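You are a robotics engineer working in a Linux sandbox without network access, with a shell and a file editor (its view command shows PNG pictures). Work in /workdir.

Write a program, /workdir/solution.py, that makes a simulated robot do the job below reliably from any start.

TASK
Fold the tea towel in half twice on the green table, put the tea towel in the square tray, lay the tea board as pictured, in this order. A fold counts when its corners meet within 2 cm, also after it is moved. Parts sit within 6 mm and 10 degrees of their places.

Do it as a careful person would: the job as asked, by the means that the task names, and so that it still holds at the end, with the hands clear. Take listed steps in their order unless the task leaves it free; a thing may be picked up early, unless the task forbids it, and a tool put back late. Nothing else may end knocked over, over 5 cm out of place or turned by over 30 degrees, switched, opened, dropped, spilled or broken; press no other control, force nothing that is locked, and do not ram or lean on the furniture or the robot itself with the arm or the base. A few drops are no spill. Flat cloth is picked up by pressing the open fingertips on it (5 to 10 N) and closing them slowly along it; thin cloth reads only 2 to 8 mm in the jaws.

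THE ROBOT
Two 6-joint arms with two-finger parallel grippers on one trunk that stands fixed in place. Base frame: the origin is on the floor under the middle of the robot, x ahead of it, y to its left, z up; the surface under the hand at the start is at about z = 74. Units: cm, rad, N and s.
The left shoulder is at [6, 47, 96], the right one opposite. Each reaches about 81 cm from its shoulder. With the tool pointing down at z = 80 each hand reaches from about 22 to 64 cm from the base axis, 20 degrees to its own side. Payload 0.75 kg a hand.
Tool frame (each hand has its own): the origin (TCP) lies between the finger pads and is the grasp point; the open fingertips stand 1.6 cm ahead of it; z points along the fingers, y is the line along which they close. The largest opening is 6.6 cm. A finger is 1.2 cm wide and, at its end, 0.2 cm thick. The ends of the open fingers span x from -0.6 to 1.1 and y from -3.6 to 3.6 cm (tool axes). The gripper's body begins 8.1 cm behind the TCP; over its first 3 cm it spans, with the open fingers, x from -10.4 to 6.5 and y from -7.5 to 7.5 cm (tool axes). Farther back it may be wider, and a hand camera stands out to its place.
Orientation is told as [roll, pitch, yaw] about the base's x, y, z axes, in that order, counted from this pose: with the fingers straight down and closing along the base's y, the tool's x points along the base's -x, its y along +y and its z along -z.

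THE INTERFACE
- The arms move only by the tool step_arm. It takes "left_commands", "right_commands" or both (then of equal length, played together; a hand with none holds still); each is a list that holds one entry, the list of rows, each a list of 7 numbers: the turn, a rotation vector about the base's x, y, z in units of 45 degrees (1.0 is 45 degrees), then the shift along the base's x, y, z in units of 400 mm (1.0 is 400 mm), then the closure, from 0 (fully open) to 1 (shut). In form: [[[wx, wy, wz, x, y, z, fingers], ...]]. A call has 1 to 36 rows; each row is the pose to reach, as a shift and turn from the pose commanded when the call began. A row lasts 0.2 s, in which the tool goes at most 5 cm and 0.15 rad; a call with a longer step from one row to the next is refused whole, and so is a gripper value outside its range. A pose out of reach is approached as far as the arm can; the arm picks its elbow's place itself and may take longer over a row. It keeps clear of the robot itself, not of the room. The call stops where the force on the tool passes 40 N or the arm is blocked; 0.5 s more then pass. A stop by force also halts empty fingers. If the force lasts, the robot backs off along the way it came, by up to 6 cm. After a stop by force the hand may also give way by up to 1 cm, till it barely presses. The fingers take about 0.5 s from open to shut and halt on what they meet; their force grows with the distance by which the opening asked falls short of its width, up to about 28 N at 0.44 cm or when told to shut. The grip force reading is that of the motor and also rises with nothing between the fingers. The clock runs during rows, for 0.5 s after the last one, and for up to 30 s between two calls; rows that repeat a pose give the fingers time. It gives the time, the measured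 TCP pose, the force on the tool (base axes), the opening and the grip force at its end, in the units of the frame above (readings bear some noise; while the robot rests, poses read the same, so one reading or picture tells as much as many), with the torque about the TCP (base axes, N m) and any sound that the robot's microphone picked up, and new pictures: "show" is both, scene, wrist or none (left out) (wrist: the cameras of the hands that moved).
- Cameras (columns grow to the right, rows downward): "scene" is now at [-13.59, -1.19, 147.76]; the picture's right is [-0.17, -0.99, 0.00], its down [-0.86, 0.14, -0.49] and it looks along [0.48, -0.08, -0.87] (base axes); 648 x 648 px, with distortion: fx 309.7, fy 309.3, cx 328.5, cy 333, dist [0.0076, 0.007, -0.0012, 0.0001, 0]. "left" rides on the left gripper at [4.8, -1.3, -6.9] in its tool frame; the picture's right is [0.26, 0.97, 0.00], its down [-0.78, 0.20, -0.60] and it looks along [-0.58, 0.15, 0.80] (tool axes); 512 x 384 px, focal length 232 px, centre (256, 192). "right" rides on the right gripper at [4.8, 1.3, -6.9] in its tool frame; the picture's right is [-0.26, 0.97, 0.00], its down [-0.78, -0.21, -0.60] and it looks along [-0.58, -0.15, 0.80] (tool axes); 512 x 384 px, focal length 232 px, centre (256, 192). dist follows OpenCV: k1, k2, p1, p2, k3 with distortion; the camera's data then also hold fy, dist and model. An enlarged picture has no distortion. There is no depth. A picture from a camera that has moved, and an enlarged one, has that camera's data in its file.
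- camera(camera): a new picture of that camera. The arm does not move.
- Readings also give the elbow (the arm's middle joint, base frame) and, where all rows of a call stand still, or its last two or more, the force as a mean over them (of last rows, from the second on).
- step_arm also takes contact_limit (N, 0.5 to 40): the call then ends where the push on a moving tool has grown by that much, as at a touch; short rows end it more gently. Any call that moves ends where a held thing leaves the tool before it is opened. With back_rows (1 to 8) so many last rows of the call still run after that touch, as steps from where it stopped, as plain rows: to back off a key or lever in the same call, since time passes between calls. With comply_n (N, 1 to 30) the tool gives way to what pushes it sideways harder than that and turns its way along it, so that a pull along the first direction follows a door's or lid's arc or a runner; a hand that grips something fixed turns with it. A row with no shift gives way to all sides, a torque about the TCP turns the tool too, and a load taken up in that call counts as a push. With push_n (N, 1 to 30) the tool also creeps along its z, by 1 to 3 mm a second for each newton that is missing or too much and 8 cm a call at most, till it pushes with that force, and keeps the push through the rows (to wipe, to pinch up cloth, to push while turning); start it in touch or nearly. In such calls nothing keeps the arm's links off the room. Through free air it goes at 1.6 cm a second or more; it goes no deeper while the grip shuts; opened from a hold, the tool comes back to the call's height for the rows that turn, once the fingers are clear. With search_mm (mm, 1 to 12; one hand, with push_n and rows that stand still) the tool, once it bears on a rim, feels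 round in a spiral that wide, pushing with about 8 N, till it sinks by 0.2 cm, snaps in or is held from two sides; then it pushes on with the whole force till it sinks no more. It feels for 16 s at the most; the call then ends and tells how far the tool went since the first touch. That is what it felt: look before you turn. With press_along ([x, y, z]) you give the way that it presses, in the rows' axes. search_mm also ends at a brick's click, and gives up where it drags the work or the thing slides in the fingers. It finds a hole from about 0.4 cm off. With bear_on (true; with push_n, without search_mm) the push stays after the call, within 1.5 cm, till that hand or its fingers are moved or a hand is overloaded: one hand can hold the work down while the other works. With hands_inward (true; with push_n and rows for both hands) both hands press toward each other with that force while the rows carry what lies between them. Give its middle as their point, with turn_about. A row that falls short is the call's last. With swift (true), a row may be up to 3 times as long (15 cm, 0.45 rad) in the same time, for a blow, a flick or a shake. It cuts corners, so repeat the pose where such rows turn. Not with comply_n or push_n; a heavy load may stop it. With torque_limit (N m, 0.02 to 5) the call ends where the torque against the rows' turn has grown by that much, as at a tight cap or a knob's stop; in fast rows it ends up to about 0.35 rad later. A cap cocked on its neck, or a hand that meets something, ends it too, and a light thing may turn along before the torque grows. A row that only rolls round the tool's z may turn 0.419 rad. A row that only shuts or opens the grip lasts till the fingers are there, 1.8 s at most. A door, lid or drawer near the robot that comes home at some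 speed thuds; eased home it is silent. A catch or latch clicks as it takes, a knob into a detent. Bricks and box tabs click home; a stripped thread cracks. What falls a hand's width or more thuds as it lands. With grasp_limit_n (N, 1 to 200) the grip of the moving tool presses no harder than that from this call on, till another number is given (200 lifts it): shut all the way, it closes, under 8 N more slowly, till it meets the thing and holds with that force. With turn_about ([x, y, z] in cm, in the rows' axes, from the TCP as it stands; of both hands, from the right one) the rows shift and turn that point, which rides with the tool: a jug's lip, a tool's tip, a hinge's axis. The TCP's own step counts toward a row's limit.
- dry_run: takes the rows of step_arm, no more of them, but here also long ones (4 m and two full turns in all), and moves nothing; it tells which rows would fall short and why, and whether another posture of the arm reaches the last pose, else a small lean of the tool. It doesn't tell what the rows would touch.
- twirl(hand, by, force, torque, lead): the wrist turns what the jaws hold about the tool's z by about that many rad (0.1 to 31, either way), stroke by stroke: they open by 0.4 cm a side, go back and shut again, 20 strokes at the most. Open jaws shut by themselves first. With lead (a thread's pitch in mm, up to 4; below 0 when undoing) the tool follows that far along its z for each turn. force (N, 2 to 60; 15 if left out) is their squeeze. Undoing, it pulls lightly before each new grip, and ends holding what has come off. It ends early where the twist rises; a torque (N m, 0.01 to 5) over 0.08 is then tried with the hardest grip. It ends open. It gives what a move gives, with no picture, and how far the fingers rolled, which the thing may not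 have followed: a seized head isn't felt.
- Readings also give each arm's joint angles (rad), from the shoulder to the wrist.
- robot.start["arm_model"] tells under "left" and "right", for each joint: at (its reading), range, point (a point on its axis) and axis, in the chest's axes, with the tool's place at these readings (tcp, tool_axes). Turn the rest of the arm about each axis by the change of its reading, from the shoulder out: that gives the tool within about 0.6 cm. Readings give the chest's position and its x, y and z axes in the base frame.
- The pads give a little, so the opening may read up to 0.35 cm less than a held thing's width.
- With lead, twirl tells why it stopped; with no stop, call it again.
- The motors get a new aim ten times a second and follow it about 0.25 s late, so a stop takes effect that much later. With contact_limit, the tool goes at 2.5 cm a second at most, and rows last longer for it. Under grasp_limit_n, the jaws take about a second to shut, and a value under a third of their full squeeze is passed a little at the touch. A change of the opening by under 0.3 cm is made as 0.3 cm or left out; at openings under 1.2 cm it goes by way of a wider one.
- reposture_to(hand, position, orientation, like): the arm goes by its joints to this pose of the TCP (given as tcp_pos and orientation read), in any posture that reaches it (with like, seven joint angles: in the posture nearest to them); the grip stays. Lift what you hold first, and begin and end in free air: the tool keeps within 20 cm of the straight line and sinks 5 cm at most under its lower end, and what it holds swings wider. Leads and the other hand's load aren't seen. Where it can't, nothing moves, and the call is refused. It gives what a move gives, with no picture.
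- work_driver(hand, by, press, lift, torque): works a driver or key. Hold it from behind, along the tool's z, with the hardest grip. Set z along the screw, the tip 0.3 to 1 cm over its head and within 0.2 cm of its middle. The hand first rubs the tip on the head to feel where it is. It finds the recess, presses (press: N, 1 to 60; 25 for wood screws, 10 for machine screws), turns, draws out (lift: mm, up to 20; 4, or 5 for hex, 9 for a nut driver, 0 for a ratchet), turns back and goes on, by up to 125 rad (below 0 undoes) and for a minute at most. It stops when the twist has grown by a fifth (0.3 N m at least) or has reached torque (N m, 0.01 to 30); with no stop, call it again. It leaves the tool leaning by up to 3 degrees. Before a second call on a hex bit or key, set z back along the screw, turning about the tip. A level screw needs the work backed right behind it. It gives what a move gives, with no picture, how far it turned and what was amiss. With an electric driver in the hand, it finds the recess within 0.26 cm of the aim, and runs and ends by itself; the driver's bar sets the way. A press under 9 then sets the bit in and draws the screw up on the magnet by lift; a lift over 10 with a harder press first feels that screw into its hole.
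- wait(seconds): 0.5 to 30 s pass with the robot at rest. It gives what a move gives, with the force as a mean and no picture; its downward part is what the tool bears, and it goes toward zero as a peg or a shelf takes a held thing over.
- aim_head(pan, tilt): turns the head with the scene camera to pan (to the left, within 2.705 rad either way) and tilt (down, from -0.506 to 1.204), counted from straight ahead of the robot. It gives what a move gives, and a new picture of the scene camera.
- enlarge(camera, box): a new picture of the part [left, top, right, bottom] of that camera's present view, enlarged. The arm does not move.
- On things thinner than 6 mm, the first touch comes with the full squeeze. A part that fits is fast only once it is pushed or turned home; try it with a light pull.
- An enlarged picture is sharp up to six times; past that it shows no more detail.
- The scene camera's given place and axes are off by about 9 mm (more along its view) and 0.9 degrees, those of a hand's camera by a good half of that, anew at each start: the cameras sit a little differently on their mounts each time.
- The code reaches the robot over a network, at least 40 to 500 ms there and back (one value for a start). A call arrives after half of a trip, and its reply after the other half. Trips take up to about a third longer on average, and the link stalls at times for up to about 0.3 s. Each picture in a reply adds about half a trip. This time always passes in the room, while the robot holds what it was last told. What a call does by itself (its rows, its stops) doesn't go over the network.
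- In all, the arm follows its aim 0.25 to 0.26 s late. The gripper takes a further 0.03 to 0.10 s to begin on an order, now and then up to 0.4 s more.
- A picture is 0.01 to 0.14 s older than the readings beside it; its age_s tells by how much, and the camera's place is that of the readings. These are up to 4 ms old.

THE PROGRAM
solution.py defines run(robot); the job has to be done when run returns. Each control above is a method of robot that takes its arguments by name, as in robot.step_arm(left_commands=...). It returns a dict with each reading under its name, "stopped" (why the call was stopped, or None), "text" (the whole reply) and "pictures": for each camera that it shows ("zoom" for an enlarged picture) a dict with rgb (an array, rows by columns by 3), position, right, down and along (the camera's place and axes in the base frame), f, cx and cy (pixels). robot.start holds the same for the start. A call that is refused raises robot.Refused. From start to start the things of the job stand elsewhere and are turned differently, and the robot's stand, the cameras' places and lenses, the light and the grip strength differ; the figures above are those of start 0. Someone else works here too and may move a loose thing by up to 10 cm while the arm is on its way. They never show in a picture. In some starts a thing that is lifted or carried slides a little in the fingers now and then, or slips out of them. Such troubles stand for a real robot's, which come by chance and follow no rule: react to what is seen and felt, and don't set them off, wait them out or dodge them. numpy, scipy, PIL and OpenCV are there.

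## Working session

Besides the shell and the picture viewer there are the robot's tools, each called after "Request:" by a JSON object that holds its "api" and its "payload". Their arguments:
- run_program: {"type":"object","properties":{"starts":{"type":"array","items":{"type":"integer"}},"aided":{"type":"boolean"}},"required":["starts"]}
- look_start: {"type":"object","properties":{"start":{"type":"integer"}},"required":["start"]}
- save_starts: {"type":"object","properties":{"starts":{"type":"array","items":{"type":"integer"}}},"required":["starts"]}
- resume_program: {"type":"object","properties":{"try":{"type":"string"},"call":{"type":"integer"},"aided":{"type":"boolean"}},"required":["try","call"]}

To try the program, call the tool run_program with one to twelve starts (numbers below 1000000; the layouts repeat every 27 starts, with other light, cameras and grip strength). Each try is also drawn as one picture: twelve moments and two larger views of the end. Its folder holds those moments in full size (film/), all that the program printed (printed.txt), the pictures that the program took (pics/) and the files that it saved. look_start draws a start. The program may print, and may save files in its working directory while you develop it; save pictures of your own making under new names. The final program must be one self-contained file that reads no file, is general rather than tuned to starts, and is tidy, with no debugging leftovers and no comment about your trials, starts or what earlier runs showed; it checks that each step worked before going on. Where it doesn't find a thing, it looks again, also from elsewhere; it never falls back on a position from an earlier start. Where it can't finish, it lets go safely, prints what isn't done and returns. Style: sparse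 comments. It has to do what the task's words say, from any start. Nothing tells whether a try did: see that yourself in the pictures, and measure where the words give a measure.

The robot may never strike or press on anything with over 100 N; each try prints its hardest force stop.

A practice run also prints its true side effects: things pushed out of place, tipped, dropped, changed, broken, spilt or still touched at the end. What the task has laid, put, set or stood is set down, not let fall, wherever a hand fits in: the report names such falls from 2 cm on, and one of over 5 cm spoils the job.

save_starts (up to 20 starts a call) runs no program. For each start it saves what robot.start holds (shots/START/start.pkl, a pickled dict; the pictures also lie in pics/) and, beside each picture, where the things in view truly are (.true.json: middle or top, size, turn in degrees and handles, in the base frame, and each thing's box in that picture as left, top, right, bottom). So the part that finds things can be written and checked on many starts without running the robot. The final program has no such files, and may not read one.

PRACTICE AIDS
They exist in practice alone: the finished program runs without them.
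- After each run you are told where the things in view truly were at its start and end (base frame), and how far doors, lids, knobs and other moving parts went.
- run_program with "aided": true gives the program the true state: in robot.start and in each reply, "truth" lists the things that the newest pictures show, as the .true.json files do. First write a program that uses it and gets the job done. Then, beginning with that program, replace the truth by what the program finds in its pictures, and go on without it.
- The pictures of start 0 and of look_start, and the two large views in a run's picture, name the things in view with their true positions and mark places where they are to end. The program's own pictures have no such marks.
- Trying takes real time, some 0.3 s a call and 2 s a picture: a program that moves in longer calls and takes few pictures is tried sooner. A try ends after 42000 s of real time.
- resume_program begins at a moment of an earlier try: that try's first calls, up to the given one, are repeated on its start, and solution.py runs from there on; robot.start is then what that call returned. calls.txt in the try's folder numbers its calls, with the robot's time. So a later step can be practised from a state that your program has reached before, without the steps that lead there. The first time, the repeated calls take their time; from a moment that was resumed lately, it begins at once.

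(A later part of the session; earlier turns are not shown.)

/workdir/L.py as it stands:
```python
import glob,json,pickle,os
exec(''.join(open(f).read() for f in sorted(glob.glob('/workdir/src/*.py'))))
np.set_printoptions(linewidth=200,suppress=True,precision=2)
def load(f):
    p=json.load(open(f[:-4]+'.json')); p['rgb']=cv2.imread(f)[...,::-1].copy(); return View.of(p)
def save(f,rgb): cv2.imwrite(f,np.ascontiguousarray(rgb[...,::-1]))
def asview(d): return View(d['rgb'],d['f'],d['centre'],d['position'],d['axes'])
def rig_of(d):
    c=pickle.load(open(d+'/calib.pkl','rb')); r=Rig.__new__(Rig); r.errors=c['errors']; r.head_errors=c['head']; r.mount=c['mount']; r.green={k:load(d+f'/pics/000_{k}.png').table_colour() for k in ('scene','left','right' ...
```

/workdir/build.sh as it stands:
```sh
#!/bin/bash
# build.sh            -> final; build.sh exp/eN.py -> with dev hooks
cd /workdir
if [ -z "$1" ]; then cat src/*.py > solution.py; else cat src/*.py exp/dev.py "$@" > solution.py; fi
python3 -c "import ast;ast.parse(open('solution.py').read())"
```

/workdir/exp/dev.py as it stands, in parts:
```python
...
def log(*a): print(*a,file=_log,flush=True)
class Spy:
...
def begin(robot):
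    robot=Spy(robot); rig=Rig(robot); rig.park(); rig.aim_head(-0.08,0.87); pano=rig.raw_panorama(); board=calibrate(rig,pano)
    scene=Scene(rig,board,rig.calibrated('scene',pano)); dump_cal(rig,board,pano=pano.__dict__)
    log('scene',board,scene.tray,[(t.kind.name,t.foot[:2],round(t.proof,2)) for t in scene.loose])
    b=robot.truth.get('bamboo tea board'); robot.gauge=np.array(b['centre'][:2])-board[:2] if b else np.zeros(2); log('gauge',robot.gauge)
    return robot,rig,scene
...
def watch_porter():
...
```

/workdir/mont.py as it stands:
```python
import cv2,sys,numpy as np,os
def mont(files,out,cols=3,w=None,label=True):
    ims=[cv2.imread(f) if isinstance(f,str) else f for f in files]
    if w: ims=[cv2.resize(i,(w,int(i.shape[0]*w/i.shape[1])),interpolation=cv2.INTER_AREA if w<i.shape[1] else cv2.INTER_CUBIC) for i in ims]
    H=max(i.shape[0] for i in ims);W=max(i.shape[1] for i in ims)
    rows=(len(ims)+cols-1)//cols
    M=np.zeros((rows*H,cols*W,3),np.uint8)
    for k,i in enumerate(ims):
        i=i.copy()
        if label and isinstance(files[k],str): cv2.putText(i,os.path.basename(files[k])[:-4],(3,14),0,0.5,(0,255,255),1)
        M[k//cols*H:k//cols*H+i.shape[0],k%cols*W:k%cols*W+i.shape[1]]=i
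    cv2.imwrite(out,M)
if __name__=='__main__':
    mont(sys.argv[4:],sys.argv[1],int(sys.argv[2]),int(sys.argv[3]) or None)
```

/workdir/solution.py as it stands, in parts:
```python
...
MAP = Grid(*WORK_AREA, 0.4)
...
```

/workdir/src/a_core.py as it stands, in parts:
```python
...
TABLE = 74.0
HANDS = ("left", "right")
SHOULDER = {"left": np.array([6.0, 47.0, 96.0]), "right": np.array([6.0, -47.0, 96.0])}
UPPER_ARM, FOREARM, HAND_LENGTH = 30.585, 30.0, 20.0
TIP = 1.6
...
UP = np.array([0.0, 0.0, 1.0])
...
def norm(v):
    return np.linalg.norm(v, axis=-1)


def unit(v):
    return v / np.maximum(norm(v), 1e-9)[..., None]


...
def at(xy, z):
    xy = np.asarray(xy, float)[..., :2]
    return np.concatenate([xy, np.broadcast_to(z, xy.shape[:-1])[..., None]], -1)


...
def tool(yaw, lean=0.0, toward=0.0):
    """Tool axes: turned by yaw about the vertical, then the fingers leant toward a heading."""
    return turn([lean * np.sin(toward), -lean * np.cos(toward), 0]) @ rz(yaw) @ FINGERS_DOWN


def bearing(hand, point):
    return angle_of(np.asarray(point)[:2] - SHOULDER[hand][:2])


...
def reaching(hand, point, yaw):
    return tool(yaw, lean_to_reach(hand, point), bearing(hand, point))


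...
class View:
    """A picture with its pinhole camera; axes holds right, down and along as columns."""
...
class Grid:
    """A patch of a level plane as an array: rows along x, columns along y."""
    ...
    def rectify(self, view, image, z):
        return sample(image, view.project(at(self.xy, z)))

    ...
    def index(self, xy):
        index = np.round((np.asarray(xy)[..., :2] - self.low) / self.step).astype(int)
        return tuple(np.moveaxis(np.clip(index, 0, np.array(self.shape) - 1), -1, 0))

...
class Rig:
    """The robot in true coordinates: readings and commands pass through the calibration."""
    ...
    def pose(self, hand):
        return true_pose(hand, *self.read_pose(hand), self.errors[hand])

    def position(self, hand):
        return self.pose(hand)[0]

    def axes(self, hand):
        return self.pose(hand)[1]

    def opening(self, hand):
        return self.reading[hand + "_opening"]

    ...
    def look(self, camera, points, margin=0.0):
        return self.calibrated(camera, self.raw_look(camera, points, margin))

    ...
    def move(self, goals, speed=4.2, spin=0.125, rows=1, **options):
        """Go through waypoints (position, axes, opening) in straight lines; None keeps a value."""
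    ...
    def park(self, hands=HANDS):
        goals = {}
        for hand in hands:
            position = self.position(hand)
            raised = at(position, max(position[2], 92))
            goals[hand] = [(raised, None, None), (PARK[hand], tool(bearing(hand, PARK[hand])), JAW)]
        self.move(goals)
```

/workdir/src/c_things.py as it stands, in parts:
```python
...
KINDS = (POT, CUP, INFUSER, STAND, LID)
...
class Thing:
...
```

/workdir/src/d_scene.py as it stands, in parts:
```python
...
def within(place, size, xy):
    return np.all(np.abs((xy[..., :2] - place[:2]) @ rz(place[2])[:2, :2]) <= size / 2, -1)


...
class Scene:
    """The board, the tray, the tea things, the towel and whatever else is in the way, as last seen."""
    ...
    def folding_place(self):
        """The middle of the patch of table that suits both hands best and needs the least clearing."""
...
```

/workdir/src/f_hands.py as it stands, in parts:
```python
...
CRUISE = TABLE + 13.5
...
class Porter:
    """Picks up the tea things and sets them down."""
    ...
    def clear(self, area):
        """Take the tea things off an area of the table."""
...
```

View /workdir/pics/a.png

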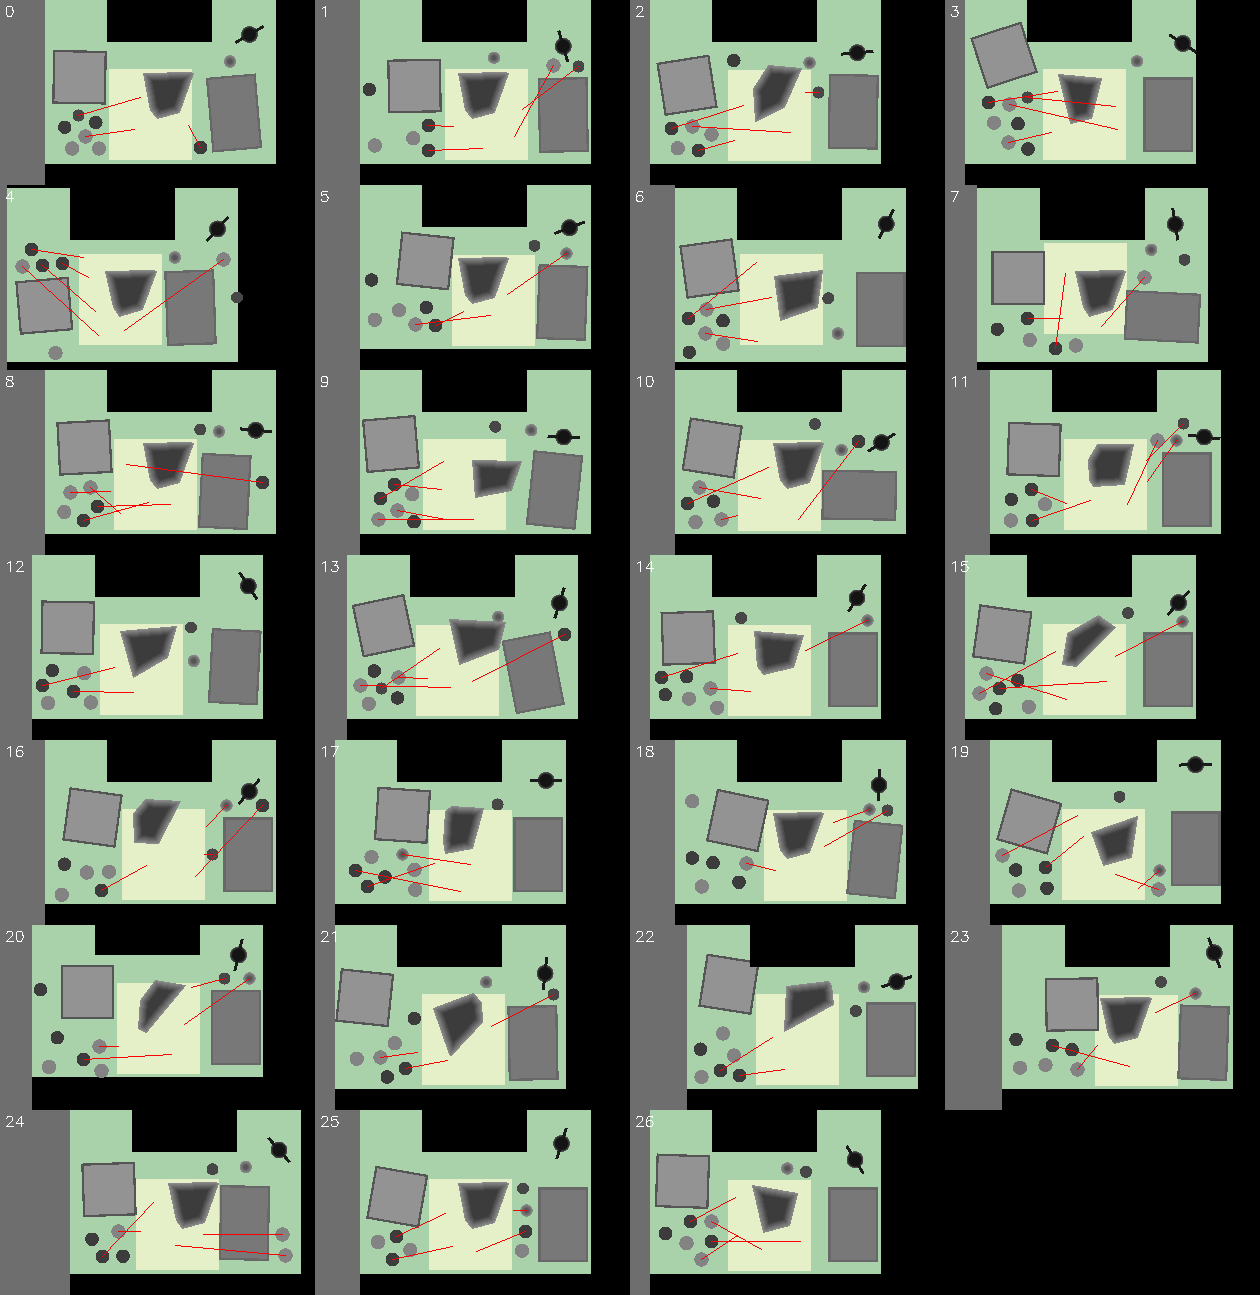

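```bash
cd /workdir && cat >> exp/dev.py <<'EOF'
def save_state(rig,scene,name='state',**kw):
    d=dict(rig={k:v for k,v in rig.__dict__.items() if k not in('robot','reading','lens')},lens={k:dict(rgb=v.rgb,f=v.f,centre=v.centre,position=v.position,axes=v.axes) for k,v in rig.lens.items()},
      scene={k:v for k,v in scene.__dict__.items() if k not in('rig','view','loose','laid')},loose=[(KINDS.index(t.kind),t.foot,t.yaw,t.proof) for t in scene.loose],laid=[(KINDS.index(t.kind),t.foot,t.yaw,t.proof) for t in scene.laid],gauge=rig.robot.gauge,n=rig.robot.n,**kw)
    rig.reading=rig.robot.wait(seconds=0.5); d['n']=rig.robot.n
    pickle.dump(d,open(name+'.pkl','wb')); log('STATE',name,'call',rig.robot.n,'t',rig.robot.t)
def load_state(robot,path):
    d=pickle.load(open(path,'rb')); robot=Spy(robot); robot.n=d['n']; robot.gauge=d['gauge']
    rig=Rig.__new__(Rig); rig.__dict__.update(d['rig']); rig.robot=robot; rig.reading=robot.start; rig.lens={k:View(**v) for k,v in d['lens'].items()}
    scene=Scene.__new__(Scene); scene.__dict__.update(d['scene']); scene.rig=rig
    scene.loose,scene.laid=[[Thing(KINDS[k],f,y,p) for k,f,y,p in d[n]] for n in('loose','laid')]
    return robot,rig,scene
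def towel_truth(rig):
    t=rig.robot.truth['tea towel']; return np.array(t['own_corners'])-at(rig.robot.gauge,0.)
def snap(rig,c,tag='',margin=21,z=TABLE,cam='scene'):
    v=rig.look(cam,at(c,z),margin); t=rig.robot.truth.get('tea towel',{})
    cv2.imwrite(f's{rig.robot.n:03d}_{tag}.png',v.rgb[...,::-1]); pickle.dump(dict(f=v.f,centre=v.centre,position=v.position,axes=v.axes,green=v.green,corners=towel_truth(rig)),open(f's{rig.robot.n:03d}_{tag}.pkl','wb'))
    log(f'#{rig.robot.n} t={rig.robot.t} rt={time.time()-_t0:.0f} SNAP {tag}',np.round(towel_truth(rig),1).tolist(),'open',t.get('lies_open'),'top',t.get('top_z'),'jaws',[rig.opening(h) for h in HANDS]); return v
EOF
cat > exp/tl.py <<'EOF'
def tcp(point,axes): return point-TIP*axes[:,2]
def tips(rig,h): p,a=rig.pose(h); return p+TIP*a[:,2]
def easy_axes(hand,point,yaw):
    for lean in np.arange(0,1.0,0.04):
        a=tool(yaw,lean,yaw)
        if norm(tcp(point,a)-HAND_LENGTH*a[:,2]-SHOULDER[hand])<58: break
    return a
def pinch(rig,grips,width=3.5,push=6,fly=True):
    if fly: rig.move({h:[(at(rig.position(h),max(rig.position(h)[2],CRUISE)),None,None),(tcp(at(xy,TABLE+10),a),a,width),(tcp(at(xy,TABLE+3.5),a),a,width)] for h,(xy,a) in grips.items()})
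    rig.move({h:[(tcp(at(xy,TABLE+2),a),a,width)] for h,(xy,a) in grips.items()},rows=2)
    rig.move({h:[(tcp(at(xy,TABLE+.7),a),a,width)] for h,(xy,a) in grips.items()},rows=2)
    for h in grips: log('   hover',h,tips(rig,h)-at(grips[h][0],TABLE))
    rig.move({h:[(None,None,None)] for h in grips},rows=6,push_n=push,press_along=[0,0,-1])
    for h in grips: log('   push',h,tips(rig,h)-at(grips[h][0],TABLE),rig.reading[h+'_ft_force'],rig.opening(h))
    rig.move({h:[(None,None,0.)] for h in grips},rows=8,push_n=push,press_along=[0,0,-1],grasp_limit_n=200)
    for h in grips: log('   shut',h,tips(rig,h)-at(grips[h][0],TABLE),rig.reading[h+'_ft_force'],rig.opening(h),'t',rig.robot.t,'rt',round(time.time()-_t0))
def steer(rig,paths,**k):
    return rig.move({h:[(tcp(p,a),a,None) for p in P for a in [reaching(h,p+TIP*UP,bearing(h,p))]] for h,P in paths.items()},**k)
def release(rig,hands,w=2.5):
    rig.move({h:[(None,None,w),(None,None,w),(rig.position(h)+5*UP,None,None)] for h in hands},rows=2)
EOF
cat > exp/e8.py <<'EOF'
watch_porter()
def run(robot):
    robot,rig,scene=begin(robot); P=Porter(rig,scene)
    c=scene.folding_place(); log('zone',c); P.clear(within(at(c,0.),FOLDING_SIZE,MAP.xy)); rig.park(); save_state(rig,scene,c=c)
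    snap(rig,c+[6,0],'start'); C=towel_truth(rig); mid=np.array(robot.truth['tea towel']['centre'])
    k=max(range(4),key=lambda k:C[k,0]+C[(k+1)%4,0]); pair=sorted([C[k],C[(k+1)%4]],key=lambda p:-p[1])
    for h,p in zip(HANDS,pair):
        xy=p[:2]+1.6*unit(mid-p)[:2]; a=easy_axes(h,at(xy,TABLE),bearing(h,xy)); pinch(rig,{h:(xy,a)})
    snap(rig,c+[6,0],'pinched')
    side={'left':np.array([0,11.5,0]),'right':np.array([0,-11.5,0])}
    x0=c[0]-16; P_=lambda x,z:np.array([x0+x,c[1],TABLE+z])
    steer(rig,{h:[tips(rig,h)+4*UP,P_(22,22)+side[h]*.9,P_(14,31)+side[h]] for h in HANDS},speed=3)
    snap(rig,P_(14,0),'hang',24,TABLE+16)
    steer(rig,{h:[P_(x,z)+side[h] for x,z in((-1,29),(-1,26),(6,21),(16,12),(25,3),(28,.6))] for h in HANDS},speed=2)
    snap(rig,c,'laid'); release(rig,HANDS); rig.park(); snap(rig,c,'free'); save_state(rig,scene,'flat',c=c)
    for p in towel_truth(rig): snap(rig,p,'corner',4)
EOF
./build.sh exp/tl.py exp/e8.py
```

```text
(no output)
```

Request:
{"api": "run_program", "payload": {"starts": [0,12,14,22], "aided": true}}

```text
start 0: the program ran to its end; ended at 172 s after 96 calls; force stops 0; side effects: none; picture: runs/014_start0/film.png
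truly, at the start (base frame, cm): tea towel middle [51.6, -11.9, 75.8], its own corners [[45.7, -4.6, 74.1], [46.5, -14.3, 74.1], [60.8, -20.5, 74.1], [60.4, -1.5, 74.1]], 34% lying open; green table top [58.8, 15.0, 74.0], turned 90.0 degrees; basket top [58.9, 24.0, 74.5], turned -91.0 degrees; bamboo tea board middle [44.6, -37.8, 75.1], turned -85.0 degrees; cup stand middle [30.4, 26.9, 74.6], turned 100.0 degrees; celadon cup middle [38.9, 29.9, 76.0], turned -96.0 degrees; cup stand middle [38.1, 2.0, 74.6], turned 83.0 degrees; celadon cup middle [40.8, 17.5, 76.0], turned 118.0 degrees; cup stand middle [30.4, 16.2, 74.6], turned 74.0 degrees; celadon cup middle [39.6, -19.7, 76.0], turned 100.0 degrees; small clay pot middle [76.0, -44.0, 76.8], turned -60.0 degrees; steel infuser middle [50.8, -0.4, 75.8], turned 100.0 degrees; clay lid middle [65.2, -36.2, 75.5], turned -104.0 degrees; thumb nut middle [30.8, 38.0, 74.5], turned -90.0 degrees; thumb nut middle [35.8, 38.0, 74.5], turned -90.0 degrees; square tray middle [58.9, 24.0, 75.5], turned -91.0 degrees
truly, at the end (base frame, cm): tea towel middle [40.3, 7.4, 75.2], its own corners [[32.3, 2.3, 74.5], [32.6, 7.1, 74.2], [32.9, 9.0, 74.5], [55.9, 8.7, 74.1]], 38% lying open; green table top [58.8, 15.0, 74.0], turned 90.0 degrees; basket top [58.9, 24.0, 74.5], turned -91.0 degrees; bamboo tea board middle [44.6, -37.8, 75.1], turned -85.0 degrees; cup stand middle [30.4, 26.9, 74.6], turned 100.0 degrees; celadon cup middle [38.9, 29.9, 76.0], turned -96.0 degrees; cup stand middle [63.9, -50.0, 74.6], turned 22.0 degrees; celadon cup middle [40.8, 17.5, 76.0], turned 118.0 degrees; cup stand middle [30.4, 16.2, 74.6], turned 74.0 degrees; celadon cup middle [29.1, -24.2, 76.0], turned 100.0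 degrees; small clay pot middle [76.0, -44.0, 76.8], turned -60.0 degrees; steel infuser middle [44.1, 24.2, 75.8], turned 82.0 degrees; clay lid middle [65.2, -36.2, 75.5], turned -104.0 degrees; thumb nut middle [30.8, 43.0, 74.5], turned -90.0 degrees; cell clamp middle [32.8, 49.2, 74.4], turned -90.0 degrees; thumb nut middle [35.8, 43.0, 74.5], turned -90.0 degrees

start 12: the program ran to its end; ended at 124 s after 79 calls; force stops 0; side effects: none; picture: runs/014_start12/film.png
truly, at the start (base frame, cm): tea towel middle [51.9, -4.1, 75.9], its own corners [[40.7, 2.4, 74.1], [49.9, -7.0, 74.1], [60.7, -13.7, 74.1], [59.0, 7.4, 74.1]], 41% lying open; green table top [58.8, 20.0, 74.0], turned 90.0 degrees; basket top [60.7, 28.7, 74.5], turned -91.0 degrees; bamboo tea board middle [45.1, -38.1, 75.1], turned -93.0 degrees; cup stand middle [30.6, 36.6, 74.6], turned -101.0 degrees; celadon cup middle [43.6, 34.9, 76.0], turned -97.0 degrees; cup stand middle [42.5, 22.1, 74.6], turned 40.0 degrees; celadon cup middle [44.8, 10.2, 76.0], turned -109.0 degrees; cup stand middle [30.8, 19.5, 74.6], turned -65.0 degrees; celadon cup middle [34.9, 2.5, 76.0], turned -146.0 degrees; small clay pot middle [77.4, -43.5, 76.8], turned -147.0 degrees; steel infuser middle [60.8, -20.6, 75.8], turned 132.0 degrees; clay lid middle [47.4, -21.7, 75.5], turned -87.0 degrees; square tray middle [60.7, 28.7, 75.5], turned -91.0 degrees; thumb nut middle [35.8, 43.0, 74.5], turned -90.0 degrees; thumb nut middle [30.8, 43.0, 74.5], turned -90.0 degrees
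truly, at the end (base frame, cm): tea towel middle [44.5, -2.1, 74.1], its own corners [[30.8, 12.8, 74.1], [30.0, -15.7, 74.1], [57.3, -13.6, 74.1], [58.7, 11.4, 74.1]], 96% lying open; green table top [58.8, 20.0, 74.0], turned 90.0 degrees; basket top [60.7, 28.7, 74.5], turned -91.0 degrees; bamboo tea board middle [45.1, -38.1, 75.1], turned -93.0 degrees; cup stand middle [30.6, 36.6, 74.6], turned -101.0 degrees; celadon cup middle [43.6, 34.9, 76.0], turned -97.0 degrees; cup stand middle [42.5, 22.1, 74.6], turned 40.0 degrees; celadon cup middle [29.2, 29.1, 76.0], turned -110.0 degrees; cup stand middle [30.8, 19.5, 74.6], turned -65.0 degrees; celadon cup middle [35.6, 26.2, 76.0], turned -125.0 degrees; small clay pot middle [77.4, -43.5, 76.8], turned -147.0 degrees; steel infuser middle [60.8, -20.6, 75.8], turned 132.0 degrees; clay lid middle [47.4, -21.7, 75.5], turned -87.0 degrees; thumb nut middle [30.8, 43.0, 74.5], turned -90.0 degrees; thumb nut middle [30.8, 48.0, 74.5], turned -90.0 degrees; thumb nut middle [35.8, 43.0, 74.5], turned -90.0 degrees

start 14: the program ran to its end; ended at 157 s after 96 calls; force stops 0; side effects: none; picture: runs/014_start14/film.png
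truly, at the start (base frame, cm): tea towel middle [50.2, -4.2, 75.9], its own corners [[45.4, 4.7, 74.1], [46.4, -7.1, 74.1], [57.8, -11.8, 74.1], [59.2, 6.2, 74.1]], 34% lying open; green table top [58.8, 25.0, 74.0], turned 90.0 degrees; basket top [56.6, 32.5, 74.5], turned -88.0 degrees; bamboo tea board middle [43.8, -33.5, 75.1], turned -90.0 degrees; cup stand middle [32.3, 32.2, 74.6], turned -50.0 degrees; celadon cup middle [33.9, 41.7, 76.0], turned 36.0 degrees; cup stand middle [35.4, 7.7, 74.6], turned -57.0 degrees; celadon cup middle [41.1, 33.1, 76.0], turned -87.0 degrees; cup stand middle [28.7, 20.9, 74.6], turned -93.0 degrees; celadon cup middle [50.2, 12.7, 76.0], turned 129.0 degrees; small clay pot middle [72.6, -35.0, 76.8], turned 148.0 degrees; steel infuser middle [64.6, 11.3, 75.8], turned 162.0 degrees; clay lid middle [51.5, -14.4, 75.5], turned 83.0 degrees; square tray middle [56.6, 32.5, 75.5], turned -88.0 degrees; thumb nut middle [35.8, 48.0, 74.5], turned -90.0 degrees; circuit board middle [43.8, 50.5, 75.0], turned -90.0 degrees
truly, at the end (base frame, cm): tea towel middle [31.7, -11.5, 75.7], its own corners [[30.1, -8.0, 74.1], [26.8, -12.9, 74.3], [31.8, -16.9, 75.7], [30.4, -5.1, 74.6]], 21% lying open; green table top [58.8, 25.0, 74.0], turned 90.0 degrees; basket top [56.6, 32.5, 74.5], turned -88.0 degrees; bamboo tea board middle [43.8, -33.5, 75.1], turned -90.0 degrees; cup stand middle [32.3, 32.2, 74.6], turned -50.0 degrees; celadon cup middle [33.9, 41.7, 76.0], turned 36.0 degrees; cup stand middle [36.5, 23.7, 74.6], turned -46.0 degrees; celadon cup middle [41.1, 33.1, 76.0], turned -87.0 degrees; cup stand middle [28.7, 20.9, 74.6], turned -93.0 degrees; celadon cup middle [41.5, 40.5, 76.0], turned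 129.0 degrees; small clay pot middle [72.6, -35.0, 76.8], turned 148.0 degrees; steel infuser middle [64.6, 11.3, 75.8], turned 162.0 degrees; clay lid middle [63.3, -40.6, 75.5], turned 53.0 degrees; thumb nut middle [30.8, 48.0, 74.5], turned -90.0 degrees; thumb nut middle [35.8, 48.0, 74.5], turned -90.0 degrees; thumb nut middle [30.8, 53.0, 74.5], turned -90.0 degrees

start 22: the program ran to its end; ended at 123 s after 81 calls; force stops 0; side effects: none; picture: runs/014_start22/film.png
truly, at the start (base frame, cm): tea towel middle [57.1, -16.1, 75.8], its own corners [[47.4, -6.0, 75.2], [54.4, -19.2, 74.1], [65.5, -24.8, 74.1], [65.2, -6.8, 74.1]], 37% lying open; green table top [58.8, 10.0, 74.0], turned 90.0 degrees; basket top [66.1, 16.2, 74.5], turned 171.0 degrees; bamboo tea board middle [43.8, -48.5, 75.1], turned -90.0 degrees; cup stand middle [29.0, 27.2, 74.6], turned -100.0 degrees; celadon cup middle [40.1, 27.6, 76.0], turned -81.0 degrees; cup stand middle [46.4, 18.6, 74.6], turned 20.0 degrees; celadon cup middle [32.0, -5.8, 76.0], turned 93.0 degrees; cup stand middle [37.6, 14.2, 74.6], turned 165.0 degrees; celadon cup middle [44.9, -1.1, 76.0], turned -64.0 degrees; small clay pot middle [67.1, -50.9, 76.8], turned -71.0 degrees; steel infuser middle [55.4, -34.5, 75.8], turned 82.0 degrees; clay lid middle [64.9, -37.8, 75.5], turned -69.0 degrees; thumb nut middle [35.8, 33.0, 74.5], turned -90.0 degrees; thumb nut middle [30.8, 33.0, 74.5], turned -90.0 degrees; square tray middle [66.1, 16.2, 75.5], turned 171.0 degrees
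truly, at the end (base frame, cm): tea towel middle [57.2, -16.0, 75.7], its own corners [[46.7, -6.5, 75.2], [54.4, -19.1, 74.1], [65.7, -23.9, 74.1], [65.5, -6.6, 74.1]], 37% lying open; green table top [58.8, 10.0, 74.0], turned 90.0 degrees; basket top [66.1, 16.2, 74.5], turned 171.0 degrees; bamboo tea board middle [43.8, -48.5, 75.1], turned -90.0 degrees; cup stand middle [29.0, 27.2, 74.6], turned -100.0 degrees; celadon cup middle [40.1, 27.6, 76.0], turned -81.0 degrees; cup stand middle [46.4, 18.6, 74.6], turned 20.0 degrees; celadon cup middle [29.3, 12.7, 76.0], turned 93.0 degrees; cup stand middle [37.6, 14.2, 74.6], turned 165.0 degrees; celadon cup middle [34.6, 21.6, 76.0], turned -14.0 degrees; small clay pot middle [67.1, -50.9, 76.8], turned -71.0 degrees; steel infuser middle [55.4, -34.5, 75.8], turned 82.0 degrees; clay lid middle [64.9, -37.8, 75.5], turned -69.0 degrees; cell clamp middle [32.8, 44.2, 74.4], turned -90.0 degrees; cell clamp middle [32.8, 49.0, 74.4], turned -90.0 degrees; thumb nut middle [30.8, 38.0, 74.5], turned -90.0 degrees
```

```bash
cd /workdir; for s in 0 12 14 22; do echo == $s; sed -n '/STATE state/,$p' runs/014_start$s/log.txt | grep -v '      go' | cut -c1-230; done; python3 mont.py pics/a.png 5 390 $(for s in 0 12 14 22; do ls runs/014_start$s/s*_{start,pinched,hang,laid,free}.png | sort; done)
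```

```text
== 0
STATE state call 72 t 120.0
#73 t=120.0 rt=232 SNAP start [[45.3, -4.9, 74.1], [46.1, -14.6, 74.1], [60.4, -20.8, 74.1], [60.0, -1.8, 74.1]] open 0.34 top 79.7 jaws [6.6, 6.58]
   hover left [ 0.04 -0.16  0.83]
   push left [ 0.37 -0.45  0.79] [-10.3, 9.7, 9.0] 3.43
   shut left [ 0.59 -0.73  0.79] [-11.0, 12.3, 11.1] 0.18 t 137.2 rt 285
   hover right [0.19 0.13 0.65]
   push right [0.62 0.35 0.3 ] [-8.7, -4.3, 8.3] 3.43
   shut right [0.88 0.44 0.33] [-2.0, -0.5, 9.4] 0.0 t 149.9 rt 353
#84 t=149.9 rt=355 SNAP pinched [[45.2, -4.9, 74.1], [46.1, -14.6, 74.1], [60.5, -19.1, 74.0], [60.6, -2.8, 74.1]] open 0.36 top 79.5 jaws [0.18, 0.0]
#86 t=154.1 rt=375 SNAP hang [[40.9, 14.0, 81.5], [42.6, 4.2, 74.1], [44.0, 5.2, 76.6], [42.2, 8.8, 101.9]] open 0.15 top 104.0 jaws [0.18, 0.0]
#88 t=161.3 rt=413 SNAP laid [[31.9, 1.9, 74.4], [32.2, 6.8, 74.1], [32.5, 8.7, 74.5], [55.8, 8.7, 74.3]] open 0.38 top 78.9 jaws [0.18, 0.0]
#91 t=168.9 rt=437 SNAP free [[31.9, 2.0, 74.5], [32.2, 6.8, 74.2], [32.5, 8.7, 74.5], [55.5, 8.4, 74.1]] open 0.38 top 78.9 jaws [6.55, 6.58]
STATE flat call 92 t 170.4
#93 t=170.4 rt=440 SNAP corner [[31.9, 2.0, 74.5], [32.2, 6.8, 74.2], [32.5, 8.7, 74.5], [55.5, 8.4, 74.1]] open 0.38 top 78.9 jaws [6.55, 6.58]
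#94 t=170.4 rt=441 SNAP corner [[31.9, 2.0, 74.5], [32.2, 6.8, 74.2], [32.5, 8.7, 74.5], [55.5, 8.4, 74.1]] open 0.38 top 78.9 jaws [6.55, 6.58]
#95 t=170.4 rt=442 SNAP corner [[31.9, 2.0, 74.5], [32.2, 6.8, 74.2], [32.5, 8.7, 74.5], [55.5, 8.4, 74.1]] open 0.38 top 78.9 jaws [6.55, 6.58]
#96 t=170.4 rt=444 SNAP corner [[31.9, 2.0, 74.5], [32.2, 6.8, 74.2], [32.5, 8.7, 74.5], [55.5, 8.4, 74.1]] open 0.38 top 78.9 jaws [6.55, 6.58]
== 12
STATE state call 55 t 77.9
#56 t=77.9 rt=159 SNAP start [[40.5, 2.6, 74.1], [49.7, -6.8, 74.1], [60.5, -13.5, 74.1], [58.8, 7.6, 74.1]] open 0.41 top 79.7 jaws [6.57, 6.61]
   hover left [-0.03  0.05  0.78]
   push left [ 0.17 -0.11  0.38] [-3.8, 5.0, 11.2] 3.47
   shut left [ 0.24 -0.27  0.37] [-11.4, 9.9, 9.4] 0.18 t 88.7 rt 188
   hover right [0.18 0.07 0.81]
   push right [0.56 0.4  0.56] [-10.9, -7.9, 9.6] 3.49
   shut right [0.8  0.65 0.52] [10.6, 6.9, 9.8] 0.2 t 105.3 rt 287
#67 t=105.3 rt=289 SNAP pinched [[40.5, 2.4, 74.1], [50.0, -6.9, 74.1], [60.8, -12.3, 74.0], [59.6, 6.6, 74.1]] open 0.41 top 79.5 jaws [0.18, 0.2]
#69 t=108.9 rt=313 SNAP hang [[39.9, 10.0, 78.3], [33.7, -14.7, 81.1], [41.3, -13.0, 102.6], [42.6, 11.1, 102.6]] open 0.17 top 104.9 jaws [0.16, 0.2]
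#71 t=115.8 rt=358 SNAP laid [[30.6, 12.9, 74.1], [29.9, -15.5, 74.1], [55.9, -13.0, 74.1], [57.4, 11.7, 74.1]] open 0.92 top 76.5 jaws [0.16, 0.16]
#74 t=122.6 rt=378 SNAP free [[30.6, 13.0, 74.1], [29.8, -15.5, 74.1], [57.1, -13.4, 74.1], [58.5, 11.6, 74.1]] open 0.96 top 75.5 jaws [6.61, 6.55]
STATE flat call 75 t 123.8
#76 t=123.8 rt=380 SNAP corner [[30.6, 13.0, 74.1], [29.8, -15.5, 74.1], [57.1, -13.4, 74.1], [58.5, 11.6, 74.1]] open 0.96 top 75.5 jaws [6.61, 6.55]
#77 t=123.8 rt=381 SNAP corner [[30.6, 13.0, 74.1], [29.8, -15.5, 74.1], [57.1, -13.4, 74.1], [58.5, 11.6, 74.1]] open 0.96 top 75.5 jaws [6.61, 6.55]
#78 t=123.8 rt=382 SNAP corner [[30.6, 13.0, 74.1], [29.8, -15.5, 74.1], [57.1, -13.4, 74.1], [58.5, 11.6, 74.1]] open 0.96 top 75.5 jaws [6.61, 6.55]
#79 t=123.8 rt=383 SNAP corner [[30.6, 13.0, 74.1], [29.8, -15.5, 74.1], [57.1, -13.4, 74.1], [58.5, 11.6, 74.1]] open 0.96 top 75.5 jaws [6.61, 6.55]
== 14
STATE state call 72 t 107.4
#73 t=107.4 rt=213 SNAP start [[44.7, 4.7, 74.1], [45.7, -7.1, 74.1], [57.1, -11.8, 74.1], [58.5, 6.2, 74.1]] open 0.34 top 79.5 jaws [6.59, 6.59]
   hover left [ 0.11 -0.06  0.72]
   push left [ 0.41 -0.32  0.42] [-10.4, 8.4, 8.3] 3.47
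   shut left [ 0.59 -0.58  0.41] [-6.6, 4.1, 8.6] 0.23 t 122.9 rt 262
   hover right [-0.29 -0.16  0.71]
   push right [-0.05 -0.15  0.39] [-4.1, -3.1, 9.4] 3.38
   shut right [ 0.14 -0.33  0.4 ] [0.6, -1.9, 9.2] 0.25 t 143.6 rt 359
#84 t=143.6 rt=361 SNAP pinched [[44.3, 4.6, 74.1], [45.7, -7.1, 74.1], [56.5, -10.9, 74.0], [59.1, 5.0, 74.1]] open 0.36 top 79.3 jaws [0.23, 0.25]
#86 t=147.4 rt=380 SNAP hang [[40.2, 8.3, 78.2], [35.5, -13.4, 80.3], [41.2, -14.1, 101.7], [41.6, 11.3, 102.5]] open 0.14 top 105.1 jaws [0.22, 0.25]
   [call 87 stopped] stopped in row 6 (left hand): the held thing left the tool; the commanded pose is now the 
#88 t=149.9 rt=391 SNAP laid [[29.3, -8.3, 74.1], [26.4, -14.9, 79.3], [31.7, -15.7, 100.8], [29.8, -7.2, 82.9]] open 0.11 top 104.2 jaws [0.0, 0.23]
#91 t=155.0 rt=405 SNAP free [[29.4, -8.0, 74.1], [26.1, -12.9, 74.3], [31.1, -16.9, 75.7], [29.7, -5.1, 74.6]] open 0.21 top 79.2 jaws [6.57, 6.61]
STATE flat call 92 t 156.2
#93 t=156.2 rt=408 SNAP corner [[29.4, -8.0, 74.1], [26.1, -12.9, 74.3], [31.1, -16.9, 75.7], [29.7, -5.1, 74.6]] open 0.21 top 79.2 jaws [6.57, 6.61]
#94 t=156.2 rt=409 SNAP corner [[29.4, -8.0, 74.1], [26.1, -12.9, 74.3], [31.1, -16.9, 75.7], [29.7, -5.1, 74.6]] open 0.21 top 79.2 jaws [6.57, 6.61]
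#95 t=156.2 rt=410 SNAP corner [[29.4, -8.0, 74.1], [26.1, -12.9, 74.3], [31.1, -16.9, 75.7], [29.7, -5.1, 74.6]] open 0.21 top 79.2 jaws [6.57, 6.61]
#96 t=156.2 rt=411 SNAP corner [[29.4, -8.0, 74.1], [26.1, -12.9, 74.3], [31.1, -16.9, 75.7], [29.7, -5.1, 74.6]] open 0.21 top 79.2 jaws [6.57, 6.61]
== 22
STATE state call 57 t 83.6
#58 t=83.6 rt=167 SNAP start [[47.9, -5.9, 75.2], [54.9, -19.1, 74.1], [66.0, -24.7, 74.1], [65.7, -6.7, 74.1]] open 0.37 top 79.8 jaws [6.59, 6.59]
   hover left [-1.93  1.72  9.21]
   push left [-2.01  1.81  8.55] [3.3, -3.6, 2.9] 3.39
   shut left [-2.14  1.95  7.67] [4.3, -3.7, 2.0] 2.18 t 92.7 rt 180
   hover right [-0.1  -0.01  0.61]
   push right [0.05 0.05 0.5 ] [-9.3, -3.7, 9.1] 3.43
   shut right [0.3 0.4 0.5] [2.8, 0.9, 11.2] 0.0 t 104.0 rt 217
#69 t=104.0 rt=219 SNAP pinched [[47.7, -6.0, 75.2], [54.9, -19.1, 74.1], [66.0, -23.2, 74.0], [65.8, -6.6, 74.1]] open 0.36 top 79.8 jaws [2.18, 0.0]
#71 t=108.0 rt=229 SNAP hang [[47.8, -6.0, 75.2], [54.9, -19.1, 74.1], [65.8, -23.7, 74.1], [65.8, -6.6, 74.1]] open 0.37 top 79.8 jaws [0.0, 0.0]
#73 t=114.9 rt=242 SNAP laid [[47.2, -6.4, 75.3], [54.9, -19.1, 74.1], [66.2, -23.8, 74.1], [65.8, -6.6, 74.1]] open 0.37 top 79.7 jaws [0.0, 0.0]
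#76 t=121.3 rt=261 SNAP free [[47.2, -6.4, 75.2], [54.9, -19.0, 74.1], [66.2, -23.8, 74.1], [66.0, -6.5, 74.1]] open 0.37 top 79.6 jaws [6.55, 6.59]
STATE flat call 77 t 122.5
#78 t=122.5 rt=263 SNAP corner [[47.2, -6.4, 75.2], [54.9, -19.0, 74.1], [66.2, -23.8, 74.1], [66.0, -6.5, 74.1]] open 0.37 top 79.6 jaws [6.55, 6.59]
#79 t=122.5 rt=265 SNAP corner [[47.2, -6.4, 75.2], [54.9, -19.0, 74.1], [66.2, -23.8, 74.1], [66.0, -6.5, 74.1]] open 0.37 top 79.6 jaws [6.55, 6.59]
#80 t=122.5 rt=266 SNAP corner [[47.2, -6.4, 75.2], [54.9, -19.0, 74.1], [66.2, -23.8, 74.1], [66.0, -6.5, 74.1]] open 0.37 top 79.6 jaws [6.55, 6.59]
#81 t=122.5 rt=267 SNAP corner [[47.2, -6.4, 75.2], [54.9, -19.0, 74.1], [66.2, -23.8, 74.1], [66.0, -6.5, 74.1]] open 0.37 top 79.6 jaws [6.55, 6.59]
```

View /workdir/pics/a.png

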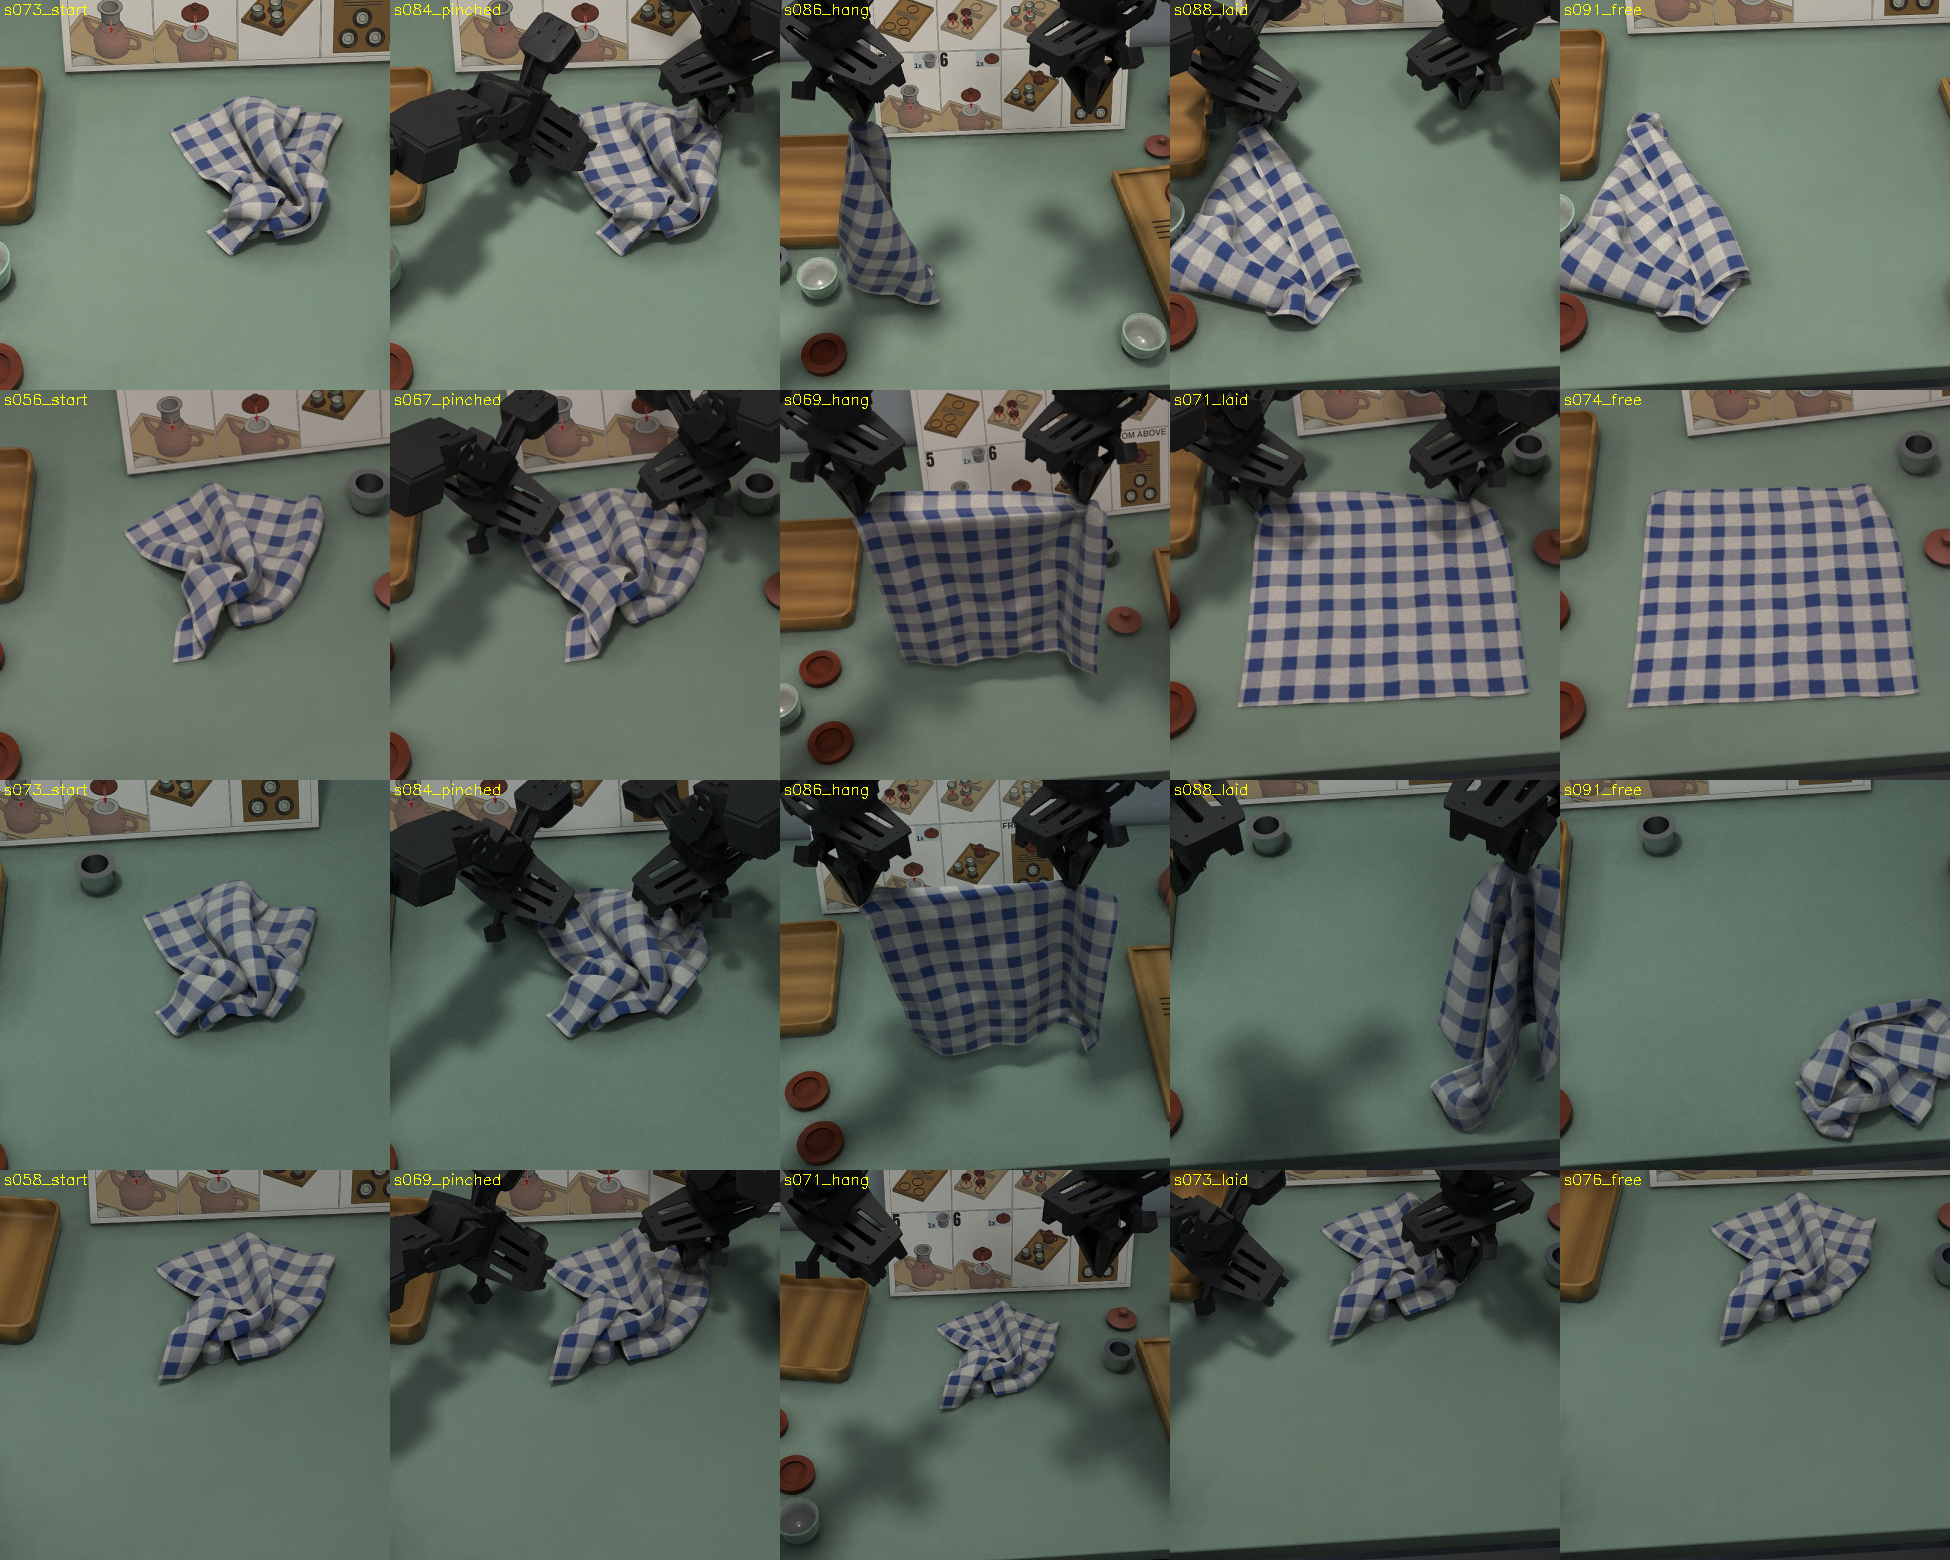

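```bash
cd /workdir && cat >> L.py <<'EOF'
def snapview(f):
    d=pickle.load(open(f[:-4]+'.pkl','rb')); v=View(cv2.imread(f)[...,::-1].copy(),d['f'],d['centre'],d['position'],d['axes'],d['green']); v.corners=d['corners']; return v
def top(v,c,half=19,step=.04,z=TABLE+.1,marks=()):
    g=Grid(np.array(c[:2])-half,np.array(c[:2])+half,step); im=np.ascontiguousarray(g.rectify(v,v.rgb,z))
    for k,p in enumerate(marks):
        i,j=g.index(p); cv2.circle(im,(int(j),int(i)),4,(255,0,0),1)
    return np.ascontiguousarray(im[::-1,::-1])
EOF
python3 - <<'EOF'
from L import *
v=snapview('runs/014_start12/s074_free.png'); print(v.rgb.shape)
a=top(v,[44,-1],18,.04,marks=v.corners)
cs=[snapview(f) for f in sorted(glob.glob('runs/014_start12/s*corner.png'))]
T=[top(c,c.corners[k],4.5,.02,marks=c.corners) for k,c in enumerate(cs)]
save('pics/a.png',np.hstack([a,np.vstack([np.hstack([T[3],T[2]]),np.hstack([T[0],T[1]])])]))
EOF
```

```text
(648, 648, 3)Traceback (most recent call last):
  File "<stdin>", line 6, in <module>
    return _nx.concatenate(arrs, 1, dtype=dtype, casting=casting)
           ~~~~~~~~~~~~~~~^^^^^^^^^^^^^^^^^^^^^^^^^^^^^^^^^^^^^^^
ValueError: all the input array dimensions except for the concatenation axis must match exactly, but along dimension 0, the array at index 0 has size 451 and the array at index 1 has size 450
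```

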